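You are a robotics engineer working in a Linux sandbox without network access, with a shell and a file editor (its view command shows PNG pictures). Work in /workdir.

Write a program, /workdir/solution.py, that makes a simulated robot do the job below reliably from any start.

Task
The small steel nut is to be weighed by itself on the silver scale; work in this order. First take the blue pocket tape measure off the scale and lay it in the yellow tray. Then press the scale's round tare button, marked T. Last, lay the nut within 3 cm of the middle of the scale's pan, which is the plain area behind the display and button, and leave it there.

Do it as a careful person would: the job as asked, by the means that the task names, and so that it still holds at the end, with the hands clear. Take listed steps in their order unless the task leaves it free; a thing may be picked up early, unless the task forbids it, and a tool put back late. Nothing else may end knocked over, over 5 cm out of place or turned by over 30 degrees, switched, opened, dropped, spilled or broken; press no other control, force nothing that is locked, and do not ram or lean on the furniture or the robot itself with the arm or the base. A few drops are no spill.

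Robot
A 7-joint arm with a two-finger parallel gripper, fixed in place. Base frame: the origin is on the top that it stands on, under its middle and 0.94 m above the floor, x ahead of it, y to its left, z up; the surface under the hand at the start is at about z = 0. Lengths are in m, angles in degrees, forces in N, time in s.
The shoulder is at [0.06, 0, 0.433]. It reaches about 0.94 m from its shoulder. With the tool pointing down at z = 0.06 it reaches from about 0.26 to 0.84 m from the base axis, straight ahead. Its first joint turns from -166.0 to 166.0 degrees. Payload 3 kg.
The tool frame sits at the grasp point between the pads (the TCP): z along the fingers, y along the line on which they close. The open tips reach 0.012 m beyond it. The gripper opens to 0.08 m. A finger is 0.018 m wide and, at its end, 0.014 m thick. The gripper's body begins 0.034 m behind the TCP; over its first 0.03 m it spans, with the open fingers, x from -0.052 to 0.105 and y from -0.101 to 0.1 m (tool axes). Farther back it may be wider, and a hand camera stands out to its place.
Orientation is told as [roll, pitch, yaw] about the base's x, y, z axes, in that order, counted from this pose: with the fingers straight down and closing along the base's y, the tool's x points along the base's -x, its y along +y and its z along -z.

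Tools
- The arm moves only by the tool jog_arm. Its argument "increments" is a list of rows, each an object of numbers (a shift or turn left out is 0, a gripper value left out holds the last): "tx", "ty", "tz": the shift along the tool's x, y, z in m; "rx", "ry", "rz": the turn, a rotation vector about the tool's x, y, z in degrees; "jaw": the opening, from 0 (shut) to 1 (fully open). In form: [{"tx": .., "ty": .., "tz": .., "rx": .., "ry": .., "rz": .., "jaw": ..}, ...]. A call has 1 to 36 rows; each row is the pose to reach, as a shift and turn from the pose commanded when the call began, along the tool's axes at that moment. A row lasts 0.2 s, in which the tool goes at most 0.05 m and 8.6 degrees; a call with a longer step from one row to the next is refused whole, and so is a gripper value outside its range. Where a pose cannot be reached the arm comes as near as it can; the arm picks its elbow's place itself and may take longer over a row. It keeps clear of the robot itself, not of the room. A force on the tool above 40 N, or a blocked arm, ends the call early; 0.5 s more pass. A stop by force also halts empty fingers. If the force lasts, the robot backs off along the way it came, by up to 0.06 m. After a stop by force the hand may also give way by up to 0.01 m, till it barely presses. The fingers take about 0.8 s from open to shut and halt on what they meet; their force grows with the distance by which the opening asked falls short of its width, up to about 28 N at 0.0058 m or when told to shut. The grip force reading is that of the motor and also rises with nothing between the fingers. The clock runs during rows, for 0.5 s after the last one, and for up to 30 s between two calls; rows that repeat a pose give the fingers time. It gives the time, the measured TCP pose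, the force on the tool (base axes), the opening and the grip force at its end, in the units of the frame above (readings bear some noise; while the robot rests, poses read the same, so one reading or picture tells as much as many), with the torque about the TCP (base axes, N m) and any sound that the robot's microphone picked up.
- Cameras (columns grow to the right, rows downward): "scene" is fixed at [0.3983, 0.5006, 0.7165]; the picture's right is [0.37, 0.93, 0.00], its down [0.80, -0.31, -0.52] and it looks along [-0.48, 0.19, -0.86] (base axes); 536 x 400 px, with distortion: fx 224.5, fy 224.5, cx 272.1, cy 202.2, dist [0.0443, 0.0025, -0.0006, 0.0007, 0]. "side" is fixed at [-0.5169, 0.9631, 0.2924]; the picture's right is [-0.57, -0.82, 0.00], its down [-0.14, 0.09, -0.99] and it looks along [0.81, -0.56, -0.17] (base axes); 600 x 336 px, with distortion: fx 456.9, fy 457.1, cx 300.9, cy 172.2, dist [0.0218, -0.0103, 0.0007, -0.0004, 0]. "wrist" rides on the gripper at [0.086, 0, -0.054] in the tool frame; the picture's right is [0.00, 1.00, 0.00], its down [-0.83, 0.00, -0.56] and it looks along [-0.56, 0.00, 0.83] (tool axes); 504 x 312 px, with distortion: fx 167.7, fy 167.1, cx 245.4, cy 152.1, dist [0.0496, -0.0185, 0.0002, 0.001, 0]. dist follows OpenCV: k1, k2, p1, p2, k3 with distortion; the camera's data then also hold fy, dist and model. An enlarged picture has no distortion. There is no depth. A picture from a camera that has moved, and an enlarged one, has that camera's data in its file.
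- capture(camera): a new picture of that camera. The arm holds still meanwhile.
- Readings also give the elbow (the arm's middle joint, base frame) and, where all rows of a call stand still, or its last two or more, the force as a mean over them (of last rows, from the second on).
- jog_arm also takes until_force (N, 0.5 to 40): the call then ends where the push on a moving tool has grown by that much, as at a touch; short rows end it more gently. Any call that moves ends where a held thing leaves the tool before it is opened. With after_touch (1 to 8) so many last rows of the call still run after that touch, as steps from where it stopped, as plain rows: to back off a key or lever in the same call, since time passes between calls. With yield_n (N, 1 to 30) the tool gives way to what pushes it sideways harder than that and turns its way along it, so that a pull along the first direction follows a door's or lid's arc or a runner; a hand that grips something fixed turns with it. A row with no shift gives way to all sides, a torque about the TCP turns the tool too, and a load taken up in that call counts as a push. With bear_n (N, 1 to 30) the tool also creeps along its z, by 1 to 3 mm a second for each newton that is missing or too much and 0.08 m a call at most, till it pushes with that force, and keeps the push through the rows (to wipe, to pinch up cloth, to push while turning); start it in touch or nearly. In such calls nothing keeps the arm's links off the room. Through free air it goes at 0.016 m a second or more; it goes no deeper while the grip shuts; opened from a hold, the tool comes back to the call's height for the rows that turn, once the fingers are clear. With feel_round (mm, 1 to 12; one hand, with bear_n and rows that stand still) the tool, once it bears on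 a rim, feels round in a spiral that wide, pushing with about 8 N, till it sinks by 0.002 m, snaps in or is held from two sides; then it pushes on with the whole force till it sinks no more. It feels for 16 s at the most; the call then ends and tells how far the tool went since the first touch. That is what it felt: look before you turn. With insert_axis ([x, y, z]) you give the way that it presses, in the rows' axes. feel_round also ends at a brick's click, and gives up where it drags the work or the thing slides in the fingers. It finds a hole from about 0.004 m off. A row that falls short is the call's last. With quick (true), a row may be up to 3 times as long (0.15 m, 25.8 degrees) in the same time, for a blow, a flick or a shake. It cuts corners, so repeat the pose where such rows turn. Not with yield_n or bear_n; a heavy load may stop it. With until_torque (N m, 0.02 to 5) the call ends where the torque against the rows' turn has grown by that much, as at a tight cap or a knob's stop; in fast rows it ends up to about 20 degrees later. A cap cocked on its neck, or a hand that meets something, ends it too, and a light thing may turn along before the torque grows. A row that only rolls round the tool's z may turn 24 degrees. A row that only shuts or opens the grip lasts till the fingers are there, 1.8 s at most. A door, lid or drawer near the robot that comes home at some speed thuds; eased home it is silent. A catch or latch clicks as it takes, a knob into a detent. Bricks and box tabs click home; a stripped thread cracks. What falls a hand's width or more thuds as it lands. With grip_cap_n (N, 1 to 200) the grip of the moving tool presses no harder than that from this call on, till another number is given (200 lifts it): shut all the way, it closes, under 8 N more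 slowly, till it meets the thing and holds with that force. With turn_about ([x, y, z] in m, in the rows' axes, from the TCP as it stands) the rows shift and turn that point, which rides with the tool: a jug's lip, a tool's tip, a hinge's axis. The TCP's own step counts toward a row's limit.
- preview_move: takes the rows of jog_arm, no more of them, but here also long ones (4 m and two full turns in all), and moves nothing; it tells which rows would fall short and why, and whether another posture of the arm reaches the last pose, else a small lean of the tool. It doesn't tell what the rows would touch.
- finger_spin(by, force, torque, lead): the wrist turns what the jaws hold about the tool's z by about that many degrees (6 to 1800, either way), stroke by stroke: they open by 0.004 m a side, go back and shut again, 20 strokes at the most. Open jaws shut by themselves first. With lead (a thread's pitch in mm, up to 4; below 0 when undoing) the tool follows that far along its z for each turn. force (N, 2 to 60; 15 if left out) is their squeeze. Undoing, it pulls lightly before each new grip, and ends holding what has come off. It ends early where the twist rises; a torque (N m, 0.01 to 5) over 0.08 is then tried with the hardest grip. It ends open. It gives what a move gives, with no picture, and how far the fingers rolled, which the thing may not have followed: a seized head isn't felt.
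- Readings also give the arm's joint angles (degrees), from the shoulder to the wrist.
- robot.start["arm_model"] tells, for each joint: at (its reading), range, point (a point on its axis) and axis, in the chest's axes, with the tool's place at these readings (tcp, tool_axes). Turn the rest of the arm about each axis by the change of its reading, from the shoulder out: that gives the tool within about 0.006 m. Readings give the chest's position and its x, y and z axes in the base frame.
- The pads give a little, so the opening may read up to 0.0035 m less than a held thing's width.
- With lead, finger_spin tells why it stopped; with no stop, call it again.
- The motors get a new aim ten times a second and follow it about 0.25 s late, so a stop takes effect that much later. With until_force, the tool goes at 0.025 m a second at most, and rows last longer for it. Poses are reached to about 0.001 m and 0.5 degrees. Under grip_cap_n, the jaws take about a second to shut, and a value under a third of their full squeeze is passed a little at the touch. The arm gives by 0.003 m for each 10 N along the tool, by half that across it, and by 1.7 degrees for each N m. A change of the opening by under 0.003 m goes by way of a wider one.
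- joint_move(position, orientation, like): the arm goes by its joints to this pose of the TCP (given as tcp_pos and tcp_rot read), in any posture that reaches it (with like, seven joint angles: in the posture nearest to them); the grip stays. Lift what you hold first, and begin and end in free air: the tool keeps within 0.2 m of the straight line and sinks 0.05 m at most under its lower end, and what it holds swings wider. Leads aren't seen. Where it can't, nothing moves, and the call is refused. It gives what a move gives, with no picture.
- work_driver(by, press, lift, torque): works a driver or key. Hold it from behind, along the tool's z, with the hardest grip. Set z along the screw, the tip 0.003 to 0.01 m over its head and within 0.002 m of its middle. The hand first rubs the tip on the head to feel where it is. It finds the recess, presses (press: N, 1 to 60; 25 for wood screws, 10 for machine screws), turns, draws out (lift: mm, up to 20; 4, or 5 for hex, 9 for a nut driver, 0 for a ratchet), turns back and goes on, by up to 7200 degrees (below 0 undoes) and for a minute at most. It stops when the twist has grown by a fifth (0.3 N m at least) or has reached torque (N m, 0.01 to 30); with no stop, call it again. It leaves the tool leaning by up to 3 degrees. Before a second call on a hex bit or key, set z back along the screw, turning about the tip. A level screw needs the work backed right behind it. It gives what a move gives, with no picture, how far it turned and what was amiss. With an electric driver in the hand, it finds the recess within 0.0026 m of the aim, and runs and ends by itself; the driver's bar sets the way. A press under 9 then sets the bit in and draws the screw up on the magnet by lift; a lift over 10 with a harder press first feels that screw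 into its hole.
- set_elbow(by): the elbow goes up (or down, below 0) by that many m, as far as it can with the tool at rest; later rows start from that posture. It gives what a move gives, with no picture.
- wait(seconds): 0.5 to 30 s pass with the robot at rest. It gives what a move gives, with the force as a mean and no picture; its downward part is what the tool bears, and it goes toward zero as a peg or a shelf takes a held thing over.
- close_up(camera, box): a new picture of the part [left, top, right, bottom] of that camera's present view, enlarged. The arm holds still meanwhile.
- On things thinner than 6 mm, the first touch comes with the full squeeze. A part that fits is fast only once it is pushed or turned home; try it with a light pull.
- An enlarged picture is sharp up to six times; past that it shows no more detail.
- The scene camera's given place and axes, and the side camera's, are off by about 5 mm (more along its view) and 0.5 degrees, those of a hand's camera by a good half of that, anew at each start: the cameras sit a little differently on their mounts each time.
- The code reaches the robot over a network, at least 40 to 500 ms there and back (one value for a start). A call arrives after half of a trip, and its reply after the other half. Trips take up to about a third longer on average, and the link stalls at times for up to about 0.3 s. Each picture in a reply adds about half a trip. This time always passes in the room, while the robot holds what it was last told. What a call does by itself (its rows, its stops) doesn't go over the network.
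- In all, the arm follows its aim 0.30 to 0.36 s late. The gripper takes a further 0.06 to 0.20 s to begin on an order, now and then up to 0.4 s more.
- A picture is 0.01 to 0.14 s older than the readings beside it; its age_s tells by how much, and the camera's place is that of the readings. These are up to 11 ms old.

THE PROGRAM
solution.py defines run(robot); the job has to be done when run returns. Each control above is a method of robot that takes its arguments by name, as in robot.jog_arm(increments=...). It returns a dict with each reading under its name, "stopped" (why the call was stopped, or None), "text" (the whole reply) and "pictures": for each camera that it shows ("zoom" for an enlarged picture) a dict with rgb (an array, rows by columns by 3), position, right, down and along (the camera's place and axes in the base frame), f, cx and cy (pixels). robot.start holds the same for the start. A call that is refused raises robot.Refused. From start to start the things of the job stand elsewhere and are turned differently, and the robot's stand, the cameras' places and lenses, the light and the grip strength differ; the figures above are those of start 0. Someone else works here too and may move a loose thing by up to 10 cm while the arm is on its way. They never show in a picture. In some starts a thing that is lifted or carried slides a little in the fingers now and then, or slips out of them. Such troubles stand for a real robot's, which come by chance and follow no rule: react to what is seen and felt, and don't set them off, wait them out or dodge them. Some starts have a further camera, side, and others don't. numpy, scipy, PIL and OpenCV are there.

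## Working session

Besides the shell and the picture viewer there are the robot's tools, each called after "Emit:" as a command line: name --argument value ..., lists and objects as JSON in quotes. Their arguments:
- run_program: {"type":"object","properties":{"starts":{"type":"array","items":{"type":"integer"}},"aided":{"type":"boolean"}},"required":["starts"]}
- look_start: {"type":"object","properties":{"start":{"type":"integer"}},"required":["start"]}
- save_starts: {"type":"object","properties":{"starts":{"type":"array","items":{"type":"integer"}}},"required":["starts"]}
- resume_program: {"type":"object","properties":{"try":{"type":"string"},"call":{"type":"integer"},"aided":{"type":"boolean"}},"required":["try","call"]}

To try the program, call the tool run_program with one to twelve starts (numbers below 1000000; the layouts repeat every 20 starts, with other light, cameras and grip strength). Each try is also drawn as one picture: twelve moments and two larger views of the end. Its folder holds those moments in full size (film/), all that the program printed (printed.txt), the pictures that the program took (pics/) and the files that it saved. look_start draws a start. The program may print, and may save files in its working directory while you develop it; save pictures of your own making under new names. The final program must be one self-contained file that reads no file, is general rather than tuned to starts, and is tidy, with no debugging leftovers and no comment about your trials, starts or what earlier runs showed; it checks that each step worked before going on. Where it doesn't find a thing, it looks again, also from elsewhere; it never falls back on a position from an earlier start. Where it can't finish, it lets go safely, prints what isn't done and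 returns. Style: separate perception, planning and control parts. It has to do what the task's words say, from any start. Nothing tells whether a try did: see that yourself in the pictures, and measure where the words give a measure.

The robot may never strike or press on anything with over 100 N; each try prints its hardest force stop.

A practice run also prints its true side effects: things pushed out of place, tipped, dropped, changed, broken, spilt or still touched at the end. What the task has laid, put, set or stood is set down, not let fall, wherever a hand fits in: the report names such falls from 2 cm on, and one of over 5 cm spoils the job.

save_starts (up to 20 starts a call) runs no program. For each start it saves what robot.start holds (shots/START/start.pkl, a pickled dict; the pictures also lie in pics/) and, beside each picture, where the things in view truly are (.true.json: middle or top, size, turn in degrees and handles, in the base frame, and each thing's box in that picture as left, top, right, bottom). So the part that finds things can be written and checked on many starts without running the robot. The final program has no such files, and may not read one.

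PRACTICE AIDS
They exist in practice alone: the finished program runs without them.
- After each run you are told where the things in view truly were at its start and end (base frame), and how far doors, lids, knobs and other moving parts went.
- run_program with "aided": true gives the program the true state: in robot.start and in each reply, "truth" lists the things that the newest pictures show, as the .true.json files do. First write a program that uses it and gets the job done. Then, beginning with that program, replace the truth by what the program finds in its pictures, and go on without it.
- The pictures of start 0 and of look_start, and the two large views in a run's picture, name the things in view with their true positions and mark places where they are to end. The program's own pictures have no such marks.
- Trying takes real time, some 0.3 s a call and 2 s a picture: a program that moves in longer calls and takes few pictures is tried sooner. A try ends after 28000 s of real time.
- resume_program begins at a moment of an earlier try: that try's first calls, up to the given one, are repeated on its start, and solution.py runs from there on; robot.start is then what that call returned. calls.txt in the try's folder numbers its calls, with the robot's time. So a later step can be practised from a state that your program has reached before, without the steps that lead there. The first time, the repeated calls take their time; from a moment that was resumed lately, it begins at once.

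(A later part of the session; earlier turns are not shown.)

```bash
cd /workdir; cat dev/src/a_head.py dev/src/b_perc.py
```

```text
"""Weigh the nut: tape measure into the tray, press tare, nut onto the pan.

Lengths are in m, angles in degrees, forces in N, places in the base frame.
The parts: known shapes, geometry, perception, planning, control, and the job.
"""
from contextlib import suppress
from dataclasses import dataclass
from functools import cached_property
from itertools import chain, product

import cv2
import numpy as np
from scipy.optimize import least_squares
from scipy.spatial.transform import Rotation

# ---------------------------------------------------------------- known shapes

TAPE_SIZE = np.array([0.0655, 0.0655, 0.030])  # the case; lock and hook are on an x face
TAPE_ROUNDING = 0.012
LABEL_RADIUS = 0.0257

TRAY_SIDE, TRAY_INSIDE, TRAY_RIM, TRAY_FLOOR = 0.157, 0.148, 0.035, 0.004

# The scale's frame lies in the middle of its display, x toward the button, y toward the pan.
SCALE_SIZE, SCALE_TOP = np.array([0.17, 0.22]), 0.018
SCALE_MIDDLE = np.array([0.0, 0.087, 0.0])
PAN_MIDDLE = np.array([0.0, 0.105, 0.0])
DISPLAY_SIZE = np.array([0.060, 0.024])
BUTTON_MIDDLE = np.array([0.055, 0.001, 0.003])
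BUTTON_RADIUS = 0.009

NUT_FLATS, NUT_HEIGHT, NUT_BORE = 0.016, 0.008, 0.0087

JAW_SPAN = 0.08
FINGER_TIP, FINGER_WIDTH, FINGER_THICKNESS = 0.012, 0.018, 0.014
SHOULDER = np.array([0.06, 0.0])
REACH = (0.18, 0.92)  # things are looked for at these distances from the shoulder's axis

UP = np.array([0.0, 0.0, 1.0])
TOOL_DOWN = np.diag([-1.0, 1.0, -1.0])


# -------------------------------------------------------------------- geometry

def turn(axis, angle):
    return Rotation.from_euler(axis, angle, degrees=True).as_matrix()


def wrap(angle, period=360.0):
    return (angle + period / 2) % period - period / 2


def heading(vector):
    return np.degrees(np.arctan2(vector[1], vector[0]))


def azimuth(point):
    return heading(point[:2] - SHOULDER)


def apart(a, b):
    """The level distance between two points."""
    return float(np.hypot(a[0] - b[0], a[1] - b[1]))


def at_height(point, z):
    return np.array([point[0], point[1], z])


def ring(count, radius=1.0, z=0.0):
    angles = np.arange(count) * 2 * np.pi / count
    return np.c_[radius * np.cos(angles), radius * np.sin(angles), np.full(count, z)]


def rounded_rectangle(size, rounding, z):
    """Points on the corners of a level rectangle."""
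    corners = np.array(list(product((-1, 1), (-1, 1), (0,)))) * [size[0] / 2 - rounding, size[1] / 2 - rounding, 0]
    return (corners[:, None] + ring(16, rounding, z)).reshape(-1, 3)


def rounded_box(size, rounding):
    """Points on the corners of a box about its middle."""
    layers = []
    for side, slope in product((-1, 1), np.radians([0, 22, 45, 68, 90])):
        inset = rounding * (1 - np.cos(slope))
        z = side * (size[2] / 2 - rounding * (1 - np.sin(slope)))
        layers.append(rounded_rectangle(size[:2] - 2 * inset, rounding - inset, z))
    return np.vstack(layers)


@dataclass
class Pose:
    position: np.ndarray
    axes: np.ndarray

    @classmethod
    def level(cls, position, yaw):
        return cls(np.array(position, float), turn("z", yaw))

    @property
    def yaw(self):
        return heading(self.axes[:, 0])

    @property
    def tilt(self):
        return np.degrees(np.arccos(min(1.0, abs(self.axes[2, 2]))))

    def to_base(self, points):
        return self.position + np.asarray(points) @ self.axes.T

    def to_local(self, points):
        return (np.asarray(points) - self.position) @ self.axes

    def shifted(self, shift):
        return Pose(self.position + shift, self.axes)

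    def at_height(self, z):
        return Pose(at_height(self.position, z), self.axes)



@dataclass
class Block:
    """Something that stands on the bench: a level box."""
    pose: Pose
    half: np.ndarray
    top: float

    def beside(self, points):
        """The level distance of points from the block, below zero over it."""
        excess = np.abs(self.pose.to_local(points)[..., :2]) - self.half
        return np.linalg.norm(np.maximum(excess, 0), axis=-1) + np.minimum(excess.max(-1), 0)

    def clearance(self, points):
        return float(np.maximum(self.beside(points), 3 * (points[:, 2] - self.top)).min())

# ------------------------------------------------------------------ perception

DIRECTIONS = ring(48)[:, :2]
TAPE_CASE = rounded_box(TAPE_SIZE, TAPE_ROUNDING)
TAPE_AND_MIRROR_IMAGE = np.vstack([TAPE_CASE, TAPE_CASE - UP * TAPE_SIZE[2]])  # as on the shiny pan
TAPE_LABEL = ring(48, LABEL_RADIUS, TAPE_SIZE[2] / 2)
LABEL_WEIGHT = 3  # its edge is sharp, while shade blurs that of the case
TRAY_SHELL = np.vstack([rounded_rectangle([TRAY_SIDE] * 2, 0.012, TRAY_RIM),
                        rounded_rectangle([TRAY_INSIDE] * 2, 0.012, 0.002)])
DISPLAY_CORNERS = rounded_rectangle(DISPLAY_SIZE, 0.001, 0.0)


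class View:
    """One picture and the camera that took it."""

    def __init__(self, picture, correction=0.0):
        self.rgb = np.asarray(picture["rgb"], np.float32)
        self.size = np.array(self.rgb.shape[1::-1])
        self.origin = np.array(picture["position"], float) + correction
        self.axes = np.array([picture["right"], picture["down"], picture["along"]], float)
        self.focal = np.array([picture["f"], picture.get("fy") or picture["f"]], float)
        self.centre = np.array([picture["cx"], picture["cy"]], float)
        dist = picture.get("dist")
        self.dist = np.zeros(5) if dist is None else np.array(dist, float)

    def depth(self, points):
        return (np.asarray(points) - self.origin) @ self.axes[2]

    def project(self, points):
        """Points in space -> points on the ideal image plane."""
        local = (np.asarray(points) - self.origin) @ self.axes.T
        return local[..., :2] / np.maximum(local[..., 2:], 1e-6)

    def to_pixels(self, points):
        x, y = np.moveaxis(np.clip(self.project(points), -9, 9), -1, 0)
        k1, k2, p1, p2, k3 = self.dist
        r2 = np.minimum(x * x + y * y, 4.0)
        gain = 1 + k1 * r2 + k2 * r2 ** 2 + k3 * r2 ** 3
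        bent = np.stack([x * gain + 2 * p1 * x * y + p2 * (r2 + 2 * x * x),
                         y * gain + 2 * p2 * x * y + p1 * (r2 + 2 * y * y)], -1)
        return bent * self.focal + self.centre

    def from_pixels(self, pixels):
        """Pixels -> points on the ideal image plane."""
        bent = ((np.asarray(pixels, float) - self.centre) / self.focal).reshape(-1, 1, 2)
        return cv2.undistortPointsIter(bent, np.eye(3), self.dist, None, None, (3, 30, 1e-9)).reshape(-1, 2)

    def on_plane(self, ideal, z):
        """Where the ray through an ideal image point meets a height; far off if it never does."""
        ray = np.r_[ideal, 1.0] @ self.axes
        return self.origin + ray * (z - self.origin[2]) / min(ray[2], -1e-6)

    def shows(self, points):
        pixels = self.to_pixels(points)
        return (self.depth(points) > 0) & np.all((pixels >= 1) & (pixels <= self.size - 2), -1)

    def sample(self, layer, points):
        """A layer's values where a two-dimensional array of points appears."""
        pixels = self.to_pixels(points).astype(np.float32)
        return cv2.remap(layer, pixels[..., 0], pixels[..., 1], cv2.INTER_LINEAR, borderMode=cv2.BORDER_REPLICATE)

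    @cached_property
    def light(self):
        return np.log(cv2.GaussianBlur(self.rgb.mean(-1), (0, 0), 0.6) + 15)

    @cached_property
    def chroma(self):
        """log(R/G) and log(B/G), with the picture's colour cast taken out."""
        logs = np.log(cv2.GaussianBlur(self.rgb, (0, 0), 0.7) + 10)
        chroma = logs[..., [0, 2]] - logs[..., [1]]
        grey = (np.abs(chroma).max(-1) < 0.25) & (self.rgb.min(-1) > 50) & (self.rgb.max(-1) < 250)
        cast = np.median(chroma[grey], 0) if grey.mean() > 0.05 else 0.0
        return np.moveaxis(chroma - cast, -1, 0)

    @cached_property
    def tape_blue(self):
        red, blue = self.chroma
        return (red < -0.28) & (blue > 0.14) & (blue < np.minimum(-1.1 * red, 0.64))

    @cached_property
    def tray_yellow(self):
        red, blue = self.chroma
        return (blue < -0.5) & (red > 0.03) & (red < -0.42 * blue)

    @cached_property
    def display_green(self):
        red, blue = (cv2.GaussianBlur(layer, (0, 0), 1.0) for layer in self.chroma)
        return (red + blue < -0.085) & (red > -0.25) & (blue > -0.25) & (np.maximum(red, blue) < -0.015)


class Outline:
    """The convex outline of a patch of pixels."""

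    def __init__(self, view, pixels):
        self.view = view
        self.hull = cv2.convexHull(pixels.astype(np.int32))[:, 0]
        ideal = view.from_pixels(self.hull)
        extents = ideal @ DIRECTIONS.T
        self.extent = extents.max(0)
        self.middle = 2 * self.extent @ DIRECTIONS / len(DIRECTIONS)
        on_border = np.any((self.hull < 2) | (self.hull > view.size - 3), 1)
        self.cut = on_border[extents.argmax(0)]

    def filled(self):
        return cv2.fillConvexPoly(np.zeros(self.view.size[::-1], np.uint8), self.hull, 1) > 0

    def misfit(self, least, most=None):
        """By how many mm the outline stands out beyond that of a model's points, in each direction.

        Given a second, larger model, anything between the two fits.
        """
        low, high = ((self.view.project(points) @ DIRECTIONS.T).max(0)
                     for points in (least, least if most is None else most))
        misfit = (self.extent - np.clip(self.extent, low, high)) * self.view.depth(least.mean(0)) * 1000
        return np.where(self.cut, np.maximum(misfit, 0), misfit)


def patches(mask, bridge=0, least=12):
    """The pixels of each connected patch of a mask, largest first; gaps up to bridge are crossed."""
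    joined = cv2.dilate(mask.astype(np.uint8), np.ones((bridge + 1, bridge + 1), np.uint8))
    count, labels = cv2.connectedComponents(joined)
    areas = np.bincount(labels[mask], minlength=count)
    return [np.argwhere(mask & (labels == label))[:, ::-1]
            for label in np.argsort(-areas)[:25] if areas[label] >= least]


def opened(mask, width):
    kernel = cv2.getStructuringElement(cv2.MORPH_ELLIPSE, (int(width) | 1,) * 2)
    return cv2.morphologyEx(mask.astype(np.uint8), cv2.MORPH_OPEN, kernel) > 0


def round_part(mask):
    """The pixels of the widest part of a mask, without its narrower offshoots."""
    def distance_inside(area):
        return cv2.distanceTransform(area.astype(np.uint8), cv2.DIST_L2, cv2.DIST_MASK_PRECISE)

    width = distance_inside(mask)
    radius = 0.75 * width.max()
    return np.argwhere(mask & (distance_inside(width < radius) <= radius))[:, ::-1]


def within_reach(point):
    return REACH[0] < apart(point, SHOULDER) < REACH[1]


def fit_pose(parts, guesses, freedoms=3):
    """Fit outlines to their models, from the best of several guesses; returns the pose and the misfit in mm.

    The freedoms are, in this order: x, y, yaw, z and two leans. An outline that is too small,
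    as that of a partly hidden thing is, counts for less than one that is too large.
    """
    def pose_of(values, guess):
        x, y, yaw, z, *lean = np.r_[values - 1.0, np.zeros(6 - freedoms)]
        axes = Rotation.from_rotvec([*lean, 0], degrees=True).as_matrix() @ turn("z", yaw) @ guess.axes
        return Pose(guess.position + np.array([x, y, z]) / 1000, axes)

    def misfits(pose):
        return np.concatenate([outline.misfit(*map(pose.to_base, models)) for outline, *models in parts])

    def costs(values, guess):
        misfit = misfits(pose_of(values, guess))
        return np.where(misfit > 0, misfit, -np.log1p(np.abs(misfit)))

    fits = [(least_squares(costs, np.ones(freedoms), args=(guess,), loss="soft_l1", max_nfev=50), guess)
            for guess in guesses]
    best, guess = min(fits, key=lambda fit: fit[0].cost)
    pose = pose_of(best.x, guess)
    return pose, float(np.abs(misfits(pose)).mean())


def turned(place, *yaws):
    return [Pose.level(place, yaw) for yaw in yaws]


def grid(pose, half, step):
    """A two-dimensional array of points in a pose's plane; rows go along y, columns along x."""
    xs, ys = (np.arange(-round(extent / step), round(extent / step) + 1) * step for extent in half)
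    return pose.to_base(np.stack([*np.meshgrid(xs, ys), np.zeros((len(ys), len(xs)))], -1))


def dark_discs(view, pose, half, step, inner, outer):
    """Middles of discs that are darker at radius inner than at outer all round: (point, contrast), best first."""
    points = grid(pose, half, step)
    light = view.sample(view.light, points)

    def moved(offset):
        shift = np.float32([[1, 0, -offset[0] / step], [0, 1, -offset[1] / step]])
        return cv2.warpAffine(light, shift, light.shape[::-1], borderMode=cv2.BORDER_REPLICATE)

    steps = np.sort([moved(outer * way) - moved(inner * way) for way in ring(12)], 0)
    contrast = np.where(view.shows(points), steps[1:6].mean(0), 0)
    window = np.ones((2 * round(outer / step) + 1,) * 2, np.uint8)
    peaks = np.argwhere((contrast == cv2.dilate(contrast, window)) & (contrast > 0.03))
    return sorted(((points[row, col], float(contrast[row, col])) for row, col in peaks), key=lambda peak: -peak[1])


def settled(view, pose, height, floors):
    """A thing's pose moved along the line of sight till it lies flat on the highest floor there."""
    sight = view.project(pose.to_base(UP * height / 2))
    under = [floor.top for floor in floors if floor.beside(view.on_plane(sight, floor.top + height)) < -0.003]
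    return Pose.level(view.on_plane(sight, max(under, default=0.0) + height) - UP * height / 2, pose.yaw)


def rough_tapes(view):
    """Places that may be the tape measure's, best first: light blue and of its size."""
    found = []
    for pixels in patches(view.tape_blue, bridge=3):
        outline = Outline(view, pixels)
        place = view.on_plane(outline.middle, SCALE_TOP + TAPE_SIZE[2] / 2)
        if within_reach(place) and outline.cut.mean() < 0.4:
            pose, misfit = fit_pose([(outline, TAPE_CASE)], turned(place, 0, 45))
            if misfit < 12:
                found.append((misfit, pose.position))
    return [place for _, place in sorted(found, key=lambda entry: entry[0])]


def measure_tape(view, near, floors):
    """The pose of the tape measure's case, from its outline and its round label; None if it is not there.

    The label may cut the far corners off the rest of the blue, so ever wider gaps are bridged.
    """
    scale = view.focal[0] / view.depth(near)
    blue = opened(view.tape_blue, 0.001 * scale)
    found = []
    for bridge in (0.003, 0.015, 0.035):
        for pixels in patches(blue, round(bridge * scale), least=200)[:2]:
            case = Outline(view, pixels)
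            label_pixels = round_part(case.filled() & ~view.tape_blue)
            if len(label_pixels) > (LABEL_RADIUS * scale) ** 2 / 2:
                label = Outline(view, label_pixels)
                top = view.on_plane(label.middle, near[2] + TAPE_SIZE[2] / 2)
                parts = [(case, TAPE_CASE, TAPE_AND_MIRROR_IMAGE)] + LABEL_WEIGHT * [(label, TAPE_LABEL)]
                found.append(fit_pose(parts, turned(top - UP * TAPE_SIZE[2] / 2, 0, 45), freedoms=6))
        pose, misfit = min(found, key=lambda entry: entry[1], default=(None, np.inf))
        if misfit < 0.7:
            break
    if misfit > 1.5:
        return None
    pose = along_lettering(view, pose)
    flat = settled(view, pose, TAPE_SIZE[2], floors)
    return flat if pose.tilt < 7 and abs(pose.position[2] - flat.position[2]) < 0.008 else pose


def along_lettering(view, tape):
    """The tape's pose turned by a quarter if need be, so that x runs along the lettering on its label."""
    light = view.sample(view.light, grid(tape.shifted(tape.axes[:, 2] * TAPE_SIZE[2] / 2), (0.016, 0.016), 0.0005))
    ink = np.argwhere(light < np.median(light) - 0.2)
    if len(ink) > 20 and ink[:, 0].std() > ink[:, 1].std():
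        return Pose(tape.position, tape.axes @ turn("z", 90))
    return tape


def measure_held_tape(view, expected):
    """The tape's pose between the fingers, from the near half of its outline; None if that is not seen."""
    for pixels in patches(opened(view.tape_blue, 7), bridge=3, least=1500)[:1]:
        case = Outline(view, pixels)
        case.cut |= DIRECTIONS[:, 1] > 0.01
        pose, misfit = fit_pose([(case, TAPE_CASE)], [expected], freedoms=4)
        if misfit < 1.5:
            return pose
    return None


def measure_tray(view, expected=None):
    """The pose of the tray's foot; None unless two of its corners are seen, or one where it is expected."""
    for pixels in patches(opened(view.tray_yellow, 3), bridge=5, least=80)[:5]:
        outline = Outline(view, pixels)
        rim = np.float32([view.on_plane(ideal, TRAY_RIM)[:2] for ideal in view.from_pixels(outline.hull)])
        middle, size, yaw = cv2.minAreaRect(rim)
        if not within_reach(middle) or cv2.contourArea(rim) < 0.3 * TRAY_SIDE ** 2:
            continue
        box, slack = Pose.level([*middle, 0], yaw), (TRAY_SIDE - np.array(size)) / 2
        guesses = [Pose.level(box.to_base([*(slack * corner), 0]), yaw) for corner in product((-1, 1), repeat=2)]
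        pose, _ = fit_pose([(outline, TRAY_SHELL)], guesses + turned(box.position, yaw + 30, yaw + 60))
        misfit = outline.misfit(pose.to_base(TRAY_SHELL))
        needed = 0.2 if expected and apart(pose.position, expected.position) < 0.025 else 0.4
        if misfit.max() < 10 and np.mean((np.abs(misfit) < 4) & ~outline.cut) > needed:
            return pose
    return None


def measure_scale(view):
    """The scale's pose, from its pale green display and the dark button beside it; None if they are not seen.

    Glare may bleach one end of the display, so it is the button that fixes the place along it.
    """
    found = []
    for pixels in patches(opened(view.display_green, 3), bridge=3, least=40)[:8]:
        outline = Outline(view, pixels)
        place = view.on_plane(outline.middle, SCALE_TOP)
        if not within_reach(place):
            continue
        display, misfit = fit_pose([(outline, DISPLAY_CORNERS)], turned(place, 0, 60, 120))
        if misfit > 11:
            continue
        for yaw in (display.yaw, display.yaw + 180):
            expected = Pose.level(Pose.level(place, yaw).to_base(BUTTON_MIDDLE), yaw)
            discs = dark_discs(view, expected, (0.032, 0.02), 0.0004, 0.8 * BUTTON_RADIUS, 1.25 * BUTTON_RADIUS)
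            for button, contrast in discs[:1]:
                axes = turn("z", heading(button - display.position) - heading(BUTTON_MIDDLE))
                scale = Pose(button - axes @ BUTTON_MIDDLE, axes)
                if contrast > 0.15 and outline.misfit(scale.to_base(DISPLAY_CORNERS)).max() < 5:
                    found.append((contrast, scale))
    return max(found, key=lambda entry: entry[0])[1] if found else None


def display_glyphs(view, scale):
    """How many signs the display shows: two for "0 g", three or more for the weight of a thing here."""
    light = view.sample(view.light, grid(scale, DISPLAY_SIZE / 2 - 0.0025, 0.00025))
    paper, darkest = np.percentile(light, [70, 1])
    return len(patches(light < (paper + darkest) / 2, least=100))


def nut_likeness(view, hole):
    """How much brighter a colourless ring of the nut's size is than both its bore and the shade round it."""
    points = hole + np.array([0.0015, 0.003, 0.0063, 0.0105])[:, None, None] * ring(24)
    tint = np.abs(np.median([view.sample(layer, points) for layer in view.chroma], -1)).max(0)
    if tint[2] > 0.09 or tint.max() > 0.25 or not view.shows(points).all():
        return 0.0
    *bore, face, shade = view.sample(view.light, points)
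    return min(np.percentile(face, 15) - np.percentile(bore, 75), 2.5 * np.median(face - shade))


def rough_nuts(view, around):
    """Places that may be the nut's, best first."""
    discs = dark_discs(view, Pose.level(at_height(around, NUT_HEIGHT), 0), (0.4, 0.4), 0.001, 0.002, 0.0063)
    scored = [(nut_likeness(view, hole), hole) for hole, _ in discs[:200] if within_reach(hole)]
    return [hole - UP * NUT_HEIGHT / 2 for likeness, hole in sorted(scored, key=lambda entry: -entry[0])
            if likeness > 0.17]


def hexagon_turn(view, top):
    """The yaw of a corner of the hexagon round a point, from the directions of its edges."""
    points = grid(Pose.level(top, 0), (NUT_FLATS, NUT_FLATS), 0.0002)
    down, right = np.gradient(cv2.GaussianBlur(view.sample(view.light, points), (0, 0), 1.0))
    slope, offset = right + 1j * down, (points - top)[..., :2] @ [1, 1j]
    facing_out = np.abs(np.cos(np.angle(slope) - np.angle(offset))) > 0.7
    weight = np.abs(slope) ** 2 * facing_out * (np.abs(offset) > 0.47 * NUT_FLATS) * (np.abs(offset) < 0.75 * NUT_FLATS)
    return np.angle((weight * np.exp(6j * np.angle(slope))).sum(), deg=True) / 6 + 30


def measure_nut(view, near, floors):
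    """The pose of the nut's middle, x toward a corner, if it lies near that point; else None."""
    top = Pose.level(near + UP * NUT_HEIGHT / 2, 0)
    for hole, _ in dark_discs(view, top, (0.03, 0.03), 0.0002, 0.42 * NUT_BORE, 0.6 * NUT_BORE)[:3]:
        if nut_likeness(view, hole) > 0.28:
            return settled(view, Pose.level(at_height(hole, near[2]), hexagon_turn(view, hole)), NUT_HEIGHT, floors)
    return None


def mount_error(hand_axes, places):
    """The level shift of the hand camera, in the tool frame, with which looks from several sides agree on
    one place; also the largest disagreement that is left."""
    lhs = np.vstack([np.c_[-axes[:2, :2], np.eye(2)] for axes in hand_axes])
    rhs = np.concatenate([place[:2] for place in places])
    solution = np.linalg.lstsq(lhs, rhs, rcond=None)[0]
    return at_height(solution, 0.0), float(np.abs(lhs @ solution - rhs).max())


def lies_in(tape, tray):
    """Whether the tape measure is wholly within the tray's walls and down on its floor."""
    inside = np.abs(tray.to_local(tape.to_base(TAPE_CASE))[:, :2]).max() < TRAY_INSIDE / 2 + 0.005
    return inside and tape.tilt < 10 and tape.position[2] < TRAY_FLOOR + TAPE_SIZE[2] / 2 + 0.008
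```

```bash
cd /workdir; cat dev/src/c_plan.py dev/src/d_ctrl.py
```

```text
# -------------------------------------------------------------------- planning

WRIST_MIDDLE, WRIST_PLAY = 45.0, 150.0  # the hand's yaw, counted from its azimuth, stays within middle ± play
EASY_REACH = 0.77  # up to here the hand can point straight down
LEANS = (0, 8, 16, 24)  # leaning the fingers outward reaches farther
TRAVEL_HEIGHT, LOOKOUT_HEIGHT = 0.125, 0.36
TAPE_RELEASE_GAP, NUT_GAP = 0.076, 0.034


def hand(position, yaw, lean=0.0):
    """A pose with the fingers down; they and the hand camera look along the yaw, and lean that way."""
    return Pose(np.array(position, float), turn("z", yaw) @ turn("y", -lean) @ TOOL_DOWN)


def wrist_turn(pose):
    """How far from the middle of its range the wrist is turned in this pose."""
    return wrap(pose.yaw + 180 - azimuth(pose.position) - WRIST_MIDDLE)


def hand_yaw(pose):
    """The hand's yaw, counted so that going from one yaw to another stays within the wrist's range."""
    return azimuth(pose.position) + WRIST_MIDDLE + wrist_turn(pose)


def outward(point):
    return turn("z", azimuth(point))[:, 0]


def at_radius(point, low, high):
    """The point moved toward or away from the shoulder, if need be, to a distance within these bounds."""
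    radius = apart(point, SHOULDER)
    return point + outward(point) * (np.clip(radius, low, high) - radius)


def straight_path(start, end, step, turn_step=8.0):
    """Hand poses from after start up to end, at most step and turn_step apart."""
    yaws = np.array([hand_yaw(start), hand_yaw(end)])
    leans = np.array([Rotation.from_matrix(turn("z", -yaw) @ pose.axes @ TOOL_DOWN).as_rotvec(degrees=True)
                      for yaw, pose in zip(yaws, (start, end))])
    swing = np.hypot(yaws[1] - yaws[0], np.linalg.norm(leans[1] - leans[0]))
    count = int(np.ceil(max(np.linalg.norm(end.position - start.position) / step, swing / turn_step, 1)))
    path = []
    for share in np.arange(1, count + 1) / count:
        mix = np.array([1 - share, share])
        lean = Rotation.from_rotvec(mix @ leans, degrees=True).as_matrix()
        path.append(Pose(mix @ [start.position, end.position], turn("z", mix @ yaws) @ lean @ TOOL_DOWN))
    return path


def path_through(start, waypoints, step, turn_step=8.0):
    legs = zip([start, *waypoints], waypoints)
    return [pose for a, b in legs for pose in straight_path(a, b, step, turn_step)]


def route(start, end, height=TRAVEL_HEIGHT):
    """Waypoints for the empty hand: up, across and down; straight there if it is a small correction."""
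    if apart(start.position, end.position) < 0.03 and abs(hand_yaw(start) - hand_yaw(end)) < 10:
        return [end]
    height = max(height, start.position[2], end.position[2])
    return [start.at_height(height), end.at_height(height), end]


def lookout(place, swing=0.0, gaze=0.0):
    """A high pose near the robot from which the hand camera overlooks a place."""
    stand = at_radius(at_height(place, LOOKOUT_HEIGHT) - 0.2 * outward(place), 0.36, 0.5)
    stand[:2] = SHOULDER + turn("z", swing)[:2, :2] @ (stand[:2] - SHOULDER)
    return hand(stand, azimuth(stand) + gaze)


def scale_block(scale):
    return Block(Pose(scale.to_base(SCALE_MIDDLE), scale.axes), SCALE_SIZE / 2, SCALE_TOP)


def tray_floor(tray):
    return Block(tray, np.full(2, TRAY_INSIDE / 2), TRAY_FLOOR)


def tray_walls(tray):
    sides = [Pose.level(tray.position, tray.yaw + quarter) for quarter in (0, 90, 180, 270)]
    half = np.array([(TRAY_SIDE - TRAY_INSIDE) / 4, TRAY_SIDE / 2])
    return [Block(side.shifted(side.axes[:, 0] * (TRAY_SIDE + TRAY_INSIDE) / 4), half, TRAY_RIM) for side in sides]


def tape_block(tape):
    return Block(Pose.level(tape.position, tape.yaw), TAPE_SIZE[:2] / 2 + [0.008, 0], tape.to_base(TAPE_CASE)[:, 2].max())


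def finger_points(gap):
    """Points on both fingers, which thicken toward the hand, in the tool frame."""
    points = []
    for z, x, side, share in product((FINGER_TIP, 0.0, -0.015, -0.03), (-0.5, 0, 0.5), (-1, 1), (0, 0.33, 0.67, 1)):
        thickness = FINGER_THICKNESS + 0.3 * (FINGER_TIP - z)
        points.append([x * FINGER_WIDTH, side * (gap / 2 + share * thickness), z])
    return np.array(points)


PALM_POINTS = np.array([*product(np.linspace(-0.052, 0.04, 5), np.linspace(-0.1, 0.1, 11), [-0.034]),
                        *product(np.linspace(0.05, 0.105, 5), np.linspace(-0.03, 0.03, 5), [-0.034])])


def hand_clearance(pose, gap, blocks, floor):
    """The hand's distance from blocks and from the floor it works on, which only the fingers may near."""
    palm, fingers = pose.to_base(PALM_POINTS), pose.to_base(finger_points(gap))
    return min([palm[:, 2].min() - floor]
               + [block.clearance(np.vstack([palm, fingers])) for block in blocks if block.top > floor + 0.005])


def on_tip(point, yaw, lean):
    """The hand's pose with the lowest part of its fingertips at a point."""
    pose = hand(point, yaw, lean)
    return pose.shifted(-pose.axes @ [np.sign(lean) * FINGER_WIDTH / 4, 0, FINGER_TIP])


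def leans_for(point, yaw):
    """The leans worth trying: none nearby, and outward ones far from the shoulder."""
    if apart(point, SHOULDER) < EASY_REACH - 0.02:
        return [0]
    return [lean * np.sign(np.cos(np.radians(yaw - azimuth(point)))) for lean in LEANS]


def ranked(options):
    """The poses of (pose, clearance, cost) options that the wrist allows, roomy and cheap ones first."""
    scored = [(cost + 1000 * max(0.0, 0.006 - room), pose) for pose, room, cost in options
              if room > -0.001 and abs(wrist_turn(pose)) < WRIST_PLAY]
    return [pose for _, pose in sorted(scored, key=lambda entry: entry[0])]


def tape_grasps(tape, floor, blocks):
    """Hand poses that take the tape measure, by its two plain sides if there is room for that."""
    options = []
    for quarter, shift, rise in product((0, 90, 180, 270), (0, -0.008, 0.008), (0.003, 0.01)):
        yaw = tape.yaw + quarter
        point = tape.position + turn("z", yaw) @ [shift, 0, rise]
        for lean in leans_for(point, yaw):
            pose = hand(point, yaw, lean)
            cost = (2 * (quarter % 180 > 0) + abs(wrap(yaw - azimuth(point))) / 180
                    + 50 * abs(shift) + 100 * rise + abs(lean) / 8)
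            options.append((pose, hand_clearance(pose, JAW_SPAN, blocks, floor), cost))
    return ranked(options)


def nut_grasps(nut, floor, blocks):
    """Hand poses that take the nut by two flats, the fingertips on what it lies on."""
    options = []
    for sixth, shift in product(range(0, 360, 60), (0, -0.004, 0.004)):
        yaw = nut.yaw + sixth
        point = at_height(nut.position, floor) + turn("z", yaw) @ [shift, 0, 0]
        for lean in leans_for(point, yaw):
            pose = on_tip(point, yaw, lean)
            cost = abs(wrap(yaw - azimuth(point))) / 90 + 250 * abs(shift) + abs(lean) / 8
            options.append((pose, hand_clearance(pose, NUT_GAP, blocks, floor), cost))
    return ranked(options)


def button_touches(scale):
    """Hand poses in which the shut fingertips just touch the tare button."""
    button, yaw = scale.to_base(BUTTON_MIDDLE), azimuth(scale.position)
    return [on_tip(button, yaw, lean) for lean in leans_for(button, yaw)]


@dataclass
class Hold:
    """A thing in the fingers: the hand's pose and the thing's at one moment, and its lowest point then."""
    hand: Pose
    thing: Pose
    bottom: float
    width: float

    def placing(self, foot, swing):
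        """The hand's pose, turned by swing, that sets the thing's bottom down with its middle over foot."""
        spin = turn("z", swing)
        return Pose(foot + spin @ (self.hand.position - at_height(self.thing.position, self.bottom)), spin @ self.hand.axes)

    def carried(self, pose):
        """The thing's pose when the hand is at this one."""
        return Pose(pose.to_base(self.hand.to_local(self.thing.position)), pose.axes @ self.hand.axes.T @ self.thing.axes)

    def height_for(self, bottom):
        """The hand's height when the thing's lowest point is at this one."""
        return self.hand.position[2] + bottom - self.bottom


def tape_placings(hold, tray, present):
    """Hand poses that set the held tape measure on the tray's floor, clear of the walls."""
    walls = tray_walls(tray)
    outline = rounded_rectangle(TAPE_SIZE[:2] + [0.016, 0], 0.005, 0.0)
    away = heading(outward(tray.position))
    shifts = [np.zeros(3)] + [turn("z", away + side)[:, 0] * far for far in (0.014, 0.026) for side in (0, -40, 40)]
    options = []
    for shift, swing in product(shifts, range(-180, 180, 20)):
        pose = hold.placing(at_height(tray.position, TRAY_FLOOR) + shift, present.yaw - hold.hand.yaw + swing)
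        case = hold.carried(pose).to_base(outline)
        room = min(hand_clearance(pose, TAPE_RELEASE_GAP, walls, TRAY_FLOOR), *(wall.clearance(case) for wall in walls))
        if room > 0.004:
            options.append((pose, room, abs(hand_yaw(pose) - hand_yaw(present)) / 100 + 60 * np.linalg.norm(shift)))
    return ranked(options)


def nut_placings(hold, scale):
    """Hand poses that set the held nut on the middle of the pan, or a little short of it if that is far off."""
    middle = scale.to_base(PAN_MIDDLE)
    swing = azimuth(middle) - hand_yaw(hold.hand)
    swings = (swing + 180, swing) if hold.hand.axes[2, 0] > 0.05 else (swing,)
    return [hold.placing(middle - outward(middle) * short, turned) for short in (0, 0.006, 0.012) for turned in swings]


def carry_route(start, end, height):
    """Waypoints at one height to above the end; any turning is over by half way."""
    halfway = Pose(at_height((start.position + end.position) / 2, height), end.axes)
    turning = [halfway] if abs(hand_yaw(start) - hand_yaw(end)) > 30 else []
    return [start.at_height(height), *turning, end.at_height(height)]


def highest_between(start, end, blocks):
    """The top of the highest block that the fingers pass on a straight way."""
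    way = np.linspace(start, end, 30)
    return max([block.top for block in blocks if block.beside(way).min() < 0.04], default=0.0)


# --------------------------------------------------------------------- control

# Joint angles that lead the forearm out from behind the robot's mast, ending with the hand ahead.
ROUND_THE_MAST = [[48, -50, 65, 116, 39, 78, 78], [89, -54, 45, 119, 33, 108, 75], [102, -54, 29, 104, 33, 120, 38],
                  [108, -58, 7, 95, 29, 123, 6], [94, -56, -5, 97, 17, 107, -16], [78, -32, -3, 110, 9, 82, -16],
                  [60, -5, 0, 125, 0, 60, 10]]


class Mishap(Exception):
    """An attempt went wrong; another one may work."""


class GiveUp(Exception):
    """The job cannot be finished."""


class Arm:
    """Moves the hand through poses given in the base frame, and keeps its latest readings."""

    def __init__(self, robot):
        self.robot = robot
        self.note(robot.start)

    def note(self, reply):
        axes = Rotation.from_euler("xyz", reply["tcp_rot"], degrees=True).as_matrix() @ TOOL_DOWN
        self.pose = Pose(np.array(reply["tcp_pos"], float), axes)
        self.gap = reply["finger_gap"]
        self.joints = reply["joint angles"]
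        self.lift_force = reply.get("mean force", reply["contact_force"])[2]
        self.stopped = reply["stopped"]

    def rows(self, path):
        rows, spin = [], np.zeros(3)
        for pose in path:
            short = Rotation.from_matrix(self.pose.axes.T @ pose.axes).as_rotvec(degrees=True)
            long = short * (1 - 360 / max(np.linalg.norm(short), 1e-6))
            spin = min(short, long, key=lambda way: np.linalg.norm(way - spin))
            values = map(float, np.r_[self.pose.to_local(pose.position), spin])
            rows.append(dict(zip(("tx", "ty", "tz", "rx", "ry", "rz"), values)))
        return rows

    def can_pass(self, waypoints):
        """Whether the arm reaches all along this way, and a little beyond its end."""
        end = waypoints[-1]
        beyond = end.shifted(0.004 * (outward(end.position) - UP))
        rows = self.rows(path_through(self.pose, [*waypoints, beyond], step=0.2, turn_step=45))
        return "fall short" not in self.robot.preview_move(increments=rows)["text"]

    def follow(self, path, **guard):
        """Go along a path; returns False if the robot stopped on the way."""
        most = 34 if abs(hand_yaw(path[-1]) - hand_yaw(self.pose)) < 160 else 20
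        for first in range(0, len(path), most):
            rows = self.rows(path[first:first + most])
            self.note(self.robot.jog_arm(increments=rows + rows[-1:] * 2, **guard))
            if self.stopped:
                return False
        return True

    def move(self, waypoints, step=0.04, tolerance=0.012):
        """Go through free air, and make sure of having arrived."""
        if not self.follow(path_through(self.pose, waypoints, step)):
            raise Mishap(f"a move was {self.stopped}")
        if np.linalg.norm(self.pose.position - waypoints[-1].position) > tolerance:
            raise Mishap("the arm did not get where it was sent")

    def rise(self, height):
        if self.pose.position[2] < height - 0.002:
            self.follow(straight_path(self.pose, self.pose.at_height(height), 0.02))

    def lower(self, target, beyond, force):
        """Go down to a pose and up to beyond past it, slowly near it; returns whether something was touched."""
        near = target.shifted(0.006 * UP)
        path = straight_path(self.pose, near, 0.0025) + straight_path(near, target.shifted(-beyond * UP), 0.001)
        return not self.follow(path, until_force=force)

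    def press(self, force):
        """Bear down with a force for two seconds; returns whether a click was heard."""
        reply = self.robot.jog_arm(increments=[{"tz": 0.0}] * 10, bear_n=force)
        self.note(reply)
        return "click" in str(reply.get("heard"))

    def set_gap(self, gap):
        self.note(self.robot.jog_arm(increments=[{"jaw": min(1.0, gap / JAW_SPAN)}]))

    def pose_at(self, joints):
        """The hand's pose at these joint angles."""
        model = self.robot.start["arm_model"]
        moved = Pose(np.zeros(3), np.eye(3))
        for point, axis, at, angle in zip(model["point"], model["axis"], model["at"], joints):
            spin = Rotation.from_rotvec(np.array(axis) * (angle - at), degrees=True).as_matrix()
            moved = Pose(moved.to_base(point - spin @ point), moved.axes @ spin)
        return Pose(moved.to_base(model["tcp"]) + self.robot.start["chest position"],
                    moved.axes @ np.transpose(model["tool_axes"]))

    def swing(self, pose, joints):
        """Go by the joints to a pose, in the posture nearest to these angles; returns whether that was possible."""
        angles = Rotation.from_matrix(pose.axes @ TOOL_DOWN).as_euler("xyz", degrees=True)
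        try:
            self.note(self.robot.joint_move(position=pose.position.tolist(), orientation=angles.tolist(),
                                            like=[float(angle) for angle in joints]))
        except self.robot.Refused:
            return False
        return not self.stopped

    def unfold(self, pose):
        """Go to a high pose with the elbow up and the wrist near its middle, from whatever posture."""
        facing = azimuth(pose.position)
        upright = [facing, 0, 0, 120, 0, 60, facing - hand_yaw(pose)]
        self.rise(pose.position[2])
        if self.swing(pose, upright):
            return
        leaning_back = self.joints[1] < -25
        for joints in ROUND_THE_MAST if leaning_back else ROUND_THE_MAST[-1:]:
            self.swing(self.pose_at(joints), joints)
        if not self.swing(pose, upright):
            raise GiveUp("the arm finds no way into a working posture")


class Cameras:
    """Takes pictures; those of the hand camera are corrected by the error of its mount."""

    def __init__(self, robot, arm):
        self.robot, self.arm = robot, arm
        self.first_pose = arm.pose
        self.mount_error = np.zeros(3)

    def view_of(self, camera, reply):
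        correction = self.arm.pose.axes @ self.mount_error if camera == "wrist" else 0.0
        return View(next(iter(reply["pictures"].values())), correction)

    def look(self, camera):
        return self.view_of(camera, self.robot.capture(camera=camera))

    def look_closely(self, camera, point, span):
        """An enlarged picture that shows at least span round a point."""
        whole = View(self.robot.start["pictures"][camera])
        if camera == "wrist":
            point = self.first_pose.to_base(self.arm.pose.to_local(point))
        share = max(span * whole.focal[1] / max(whole.depth(point), 0.01) / whole.size[1], 1 / 6)
        if share > 0.9:
            return self.look(camera)
        half = whole.size * share / 2
        middle = np.clip(whole.to_pixels(point), half, whole.size - half)
        box = [int(round(edge)) for edge in np.r_[middle - half, middle + half]]
        return self.view_of(camera, self.robot.close_up(camera=camera, box=box))
```

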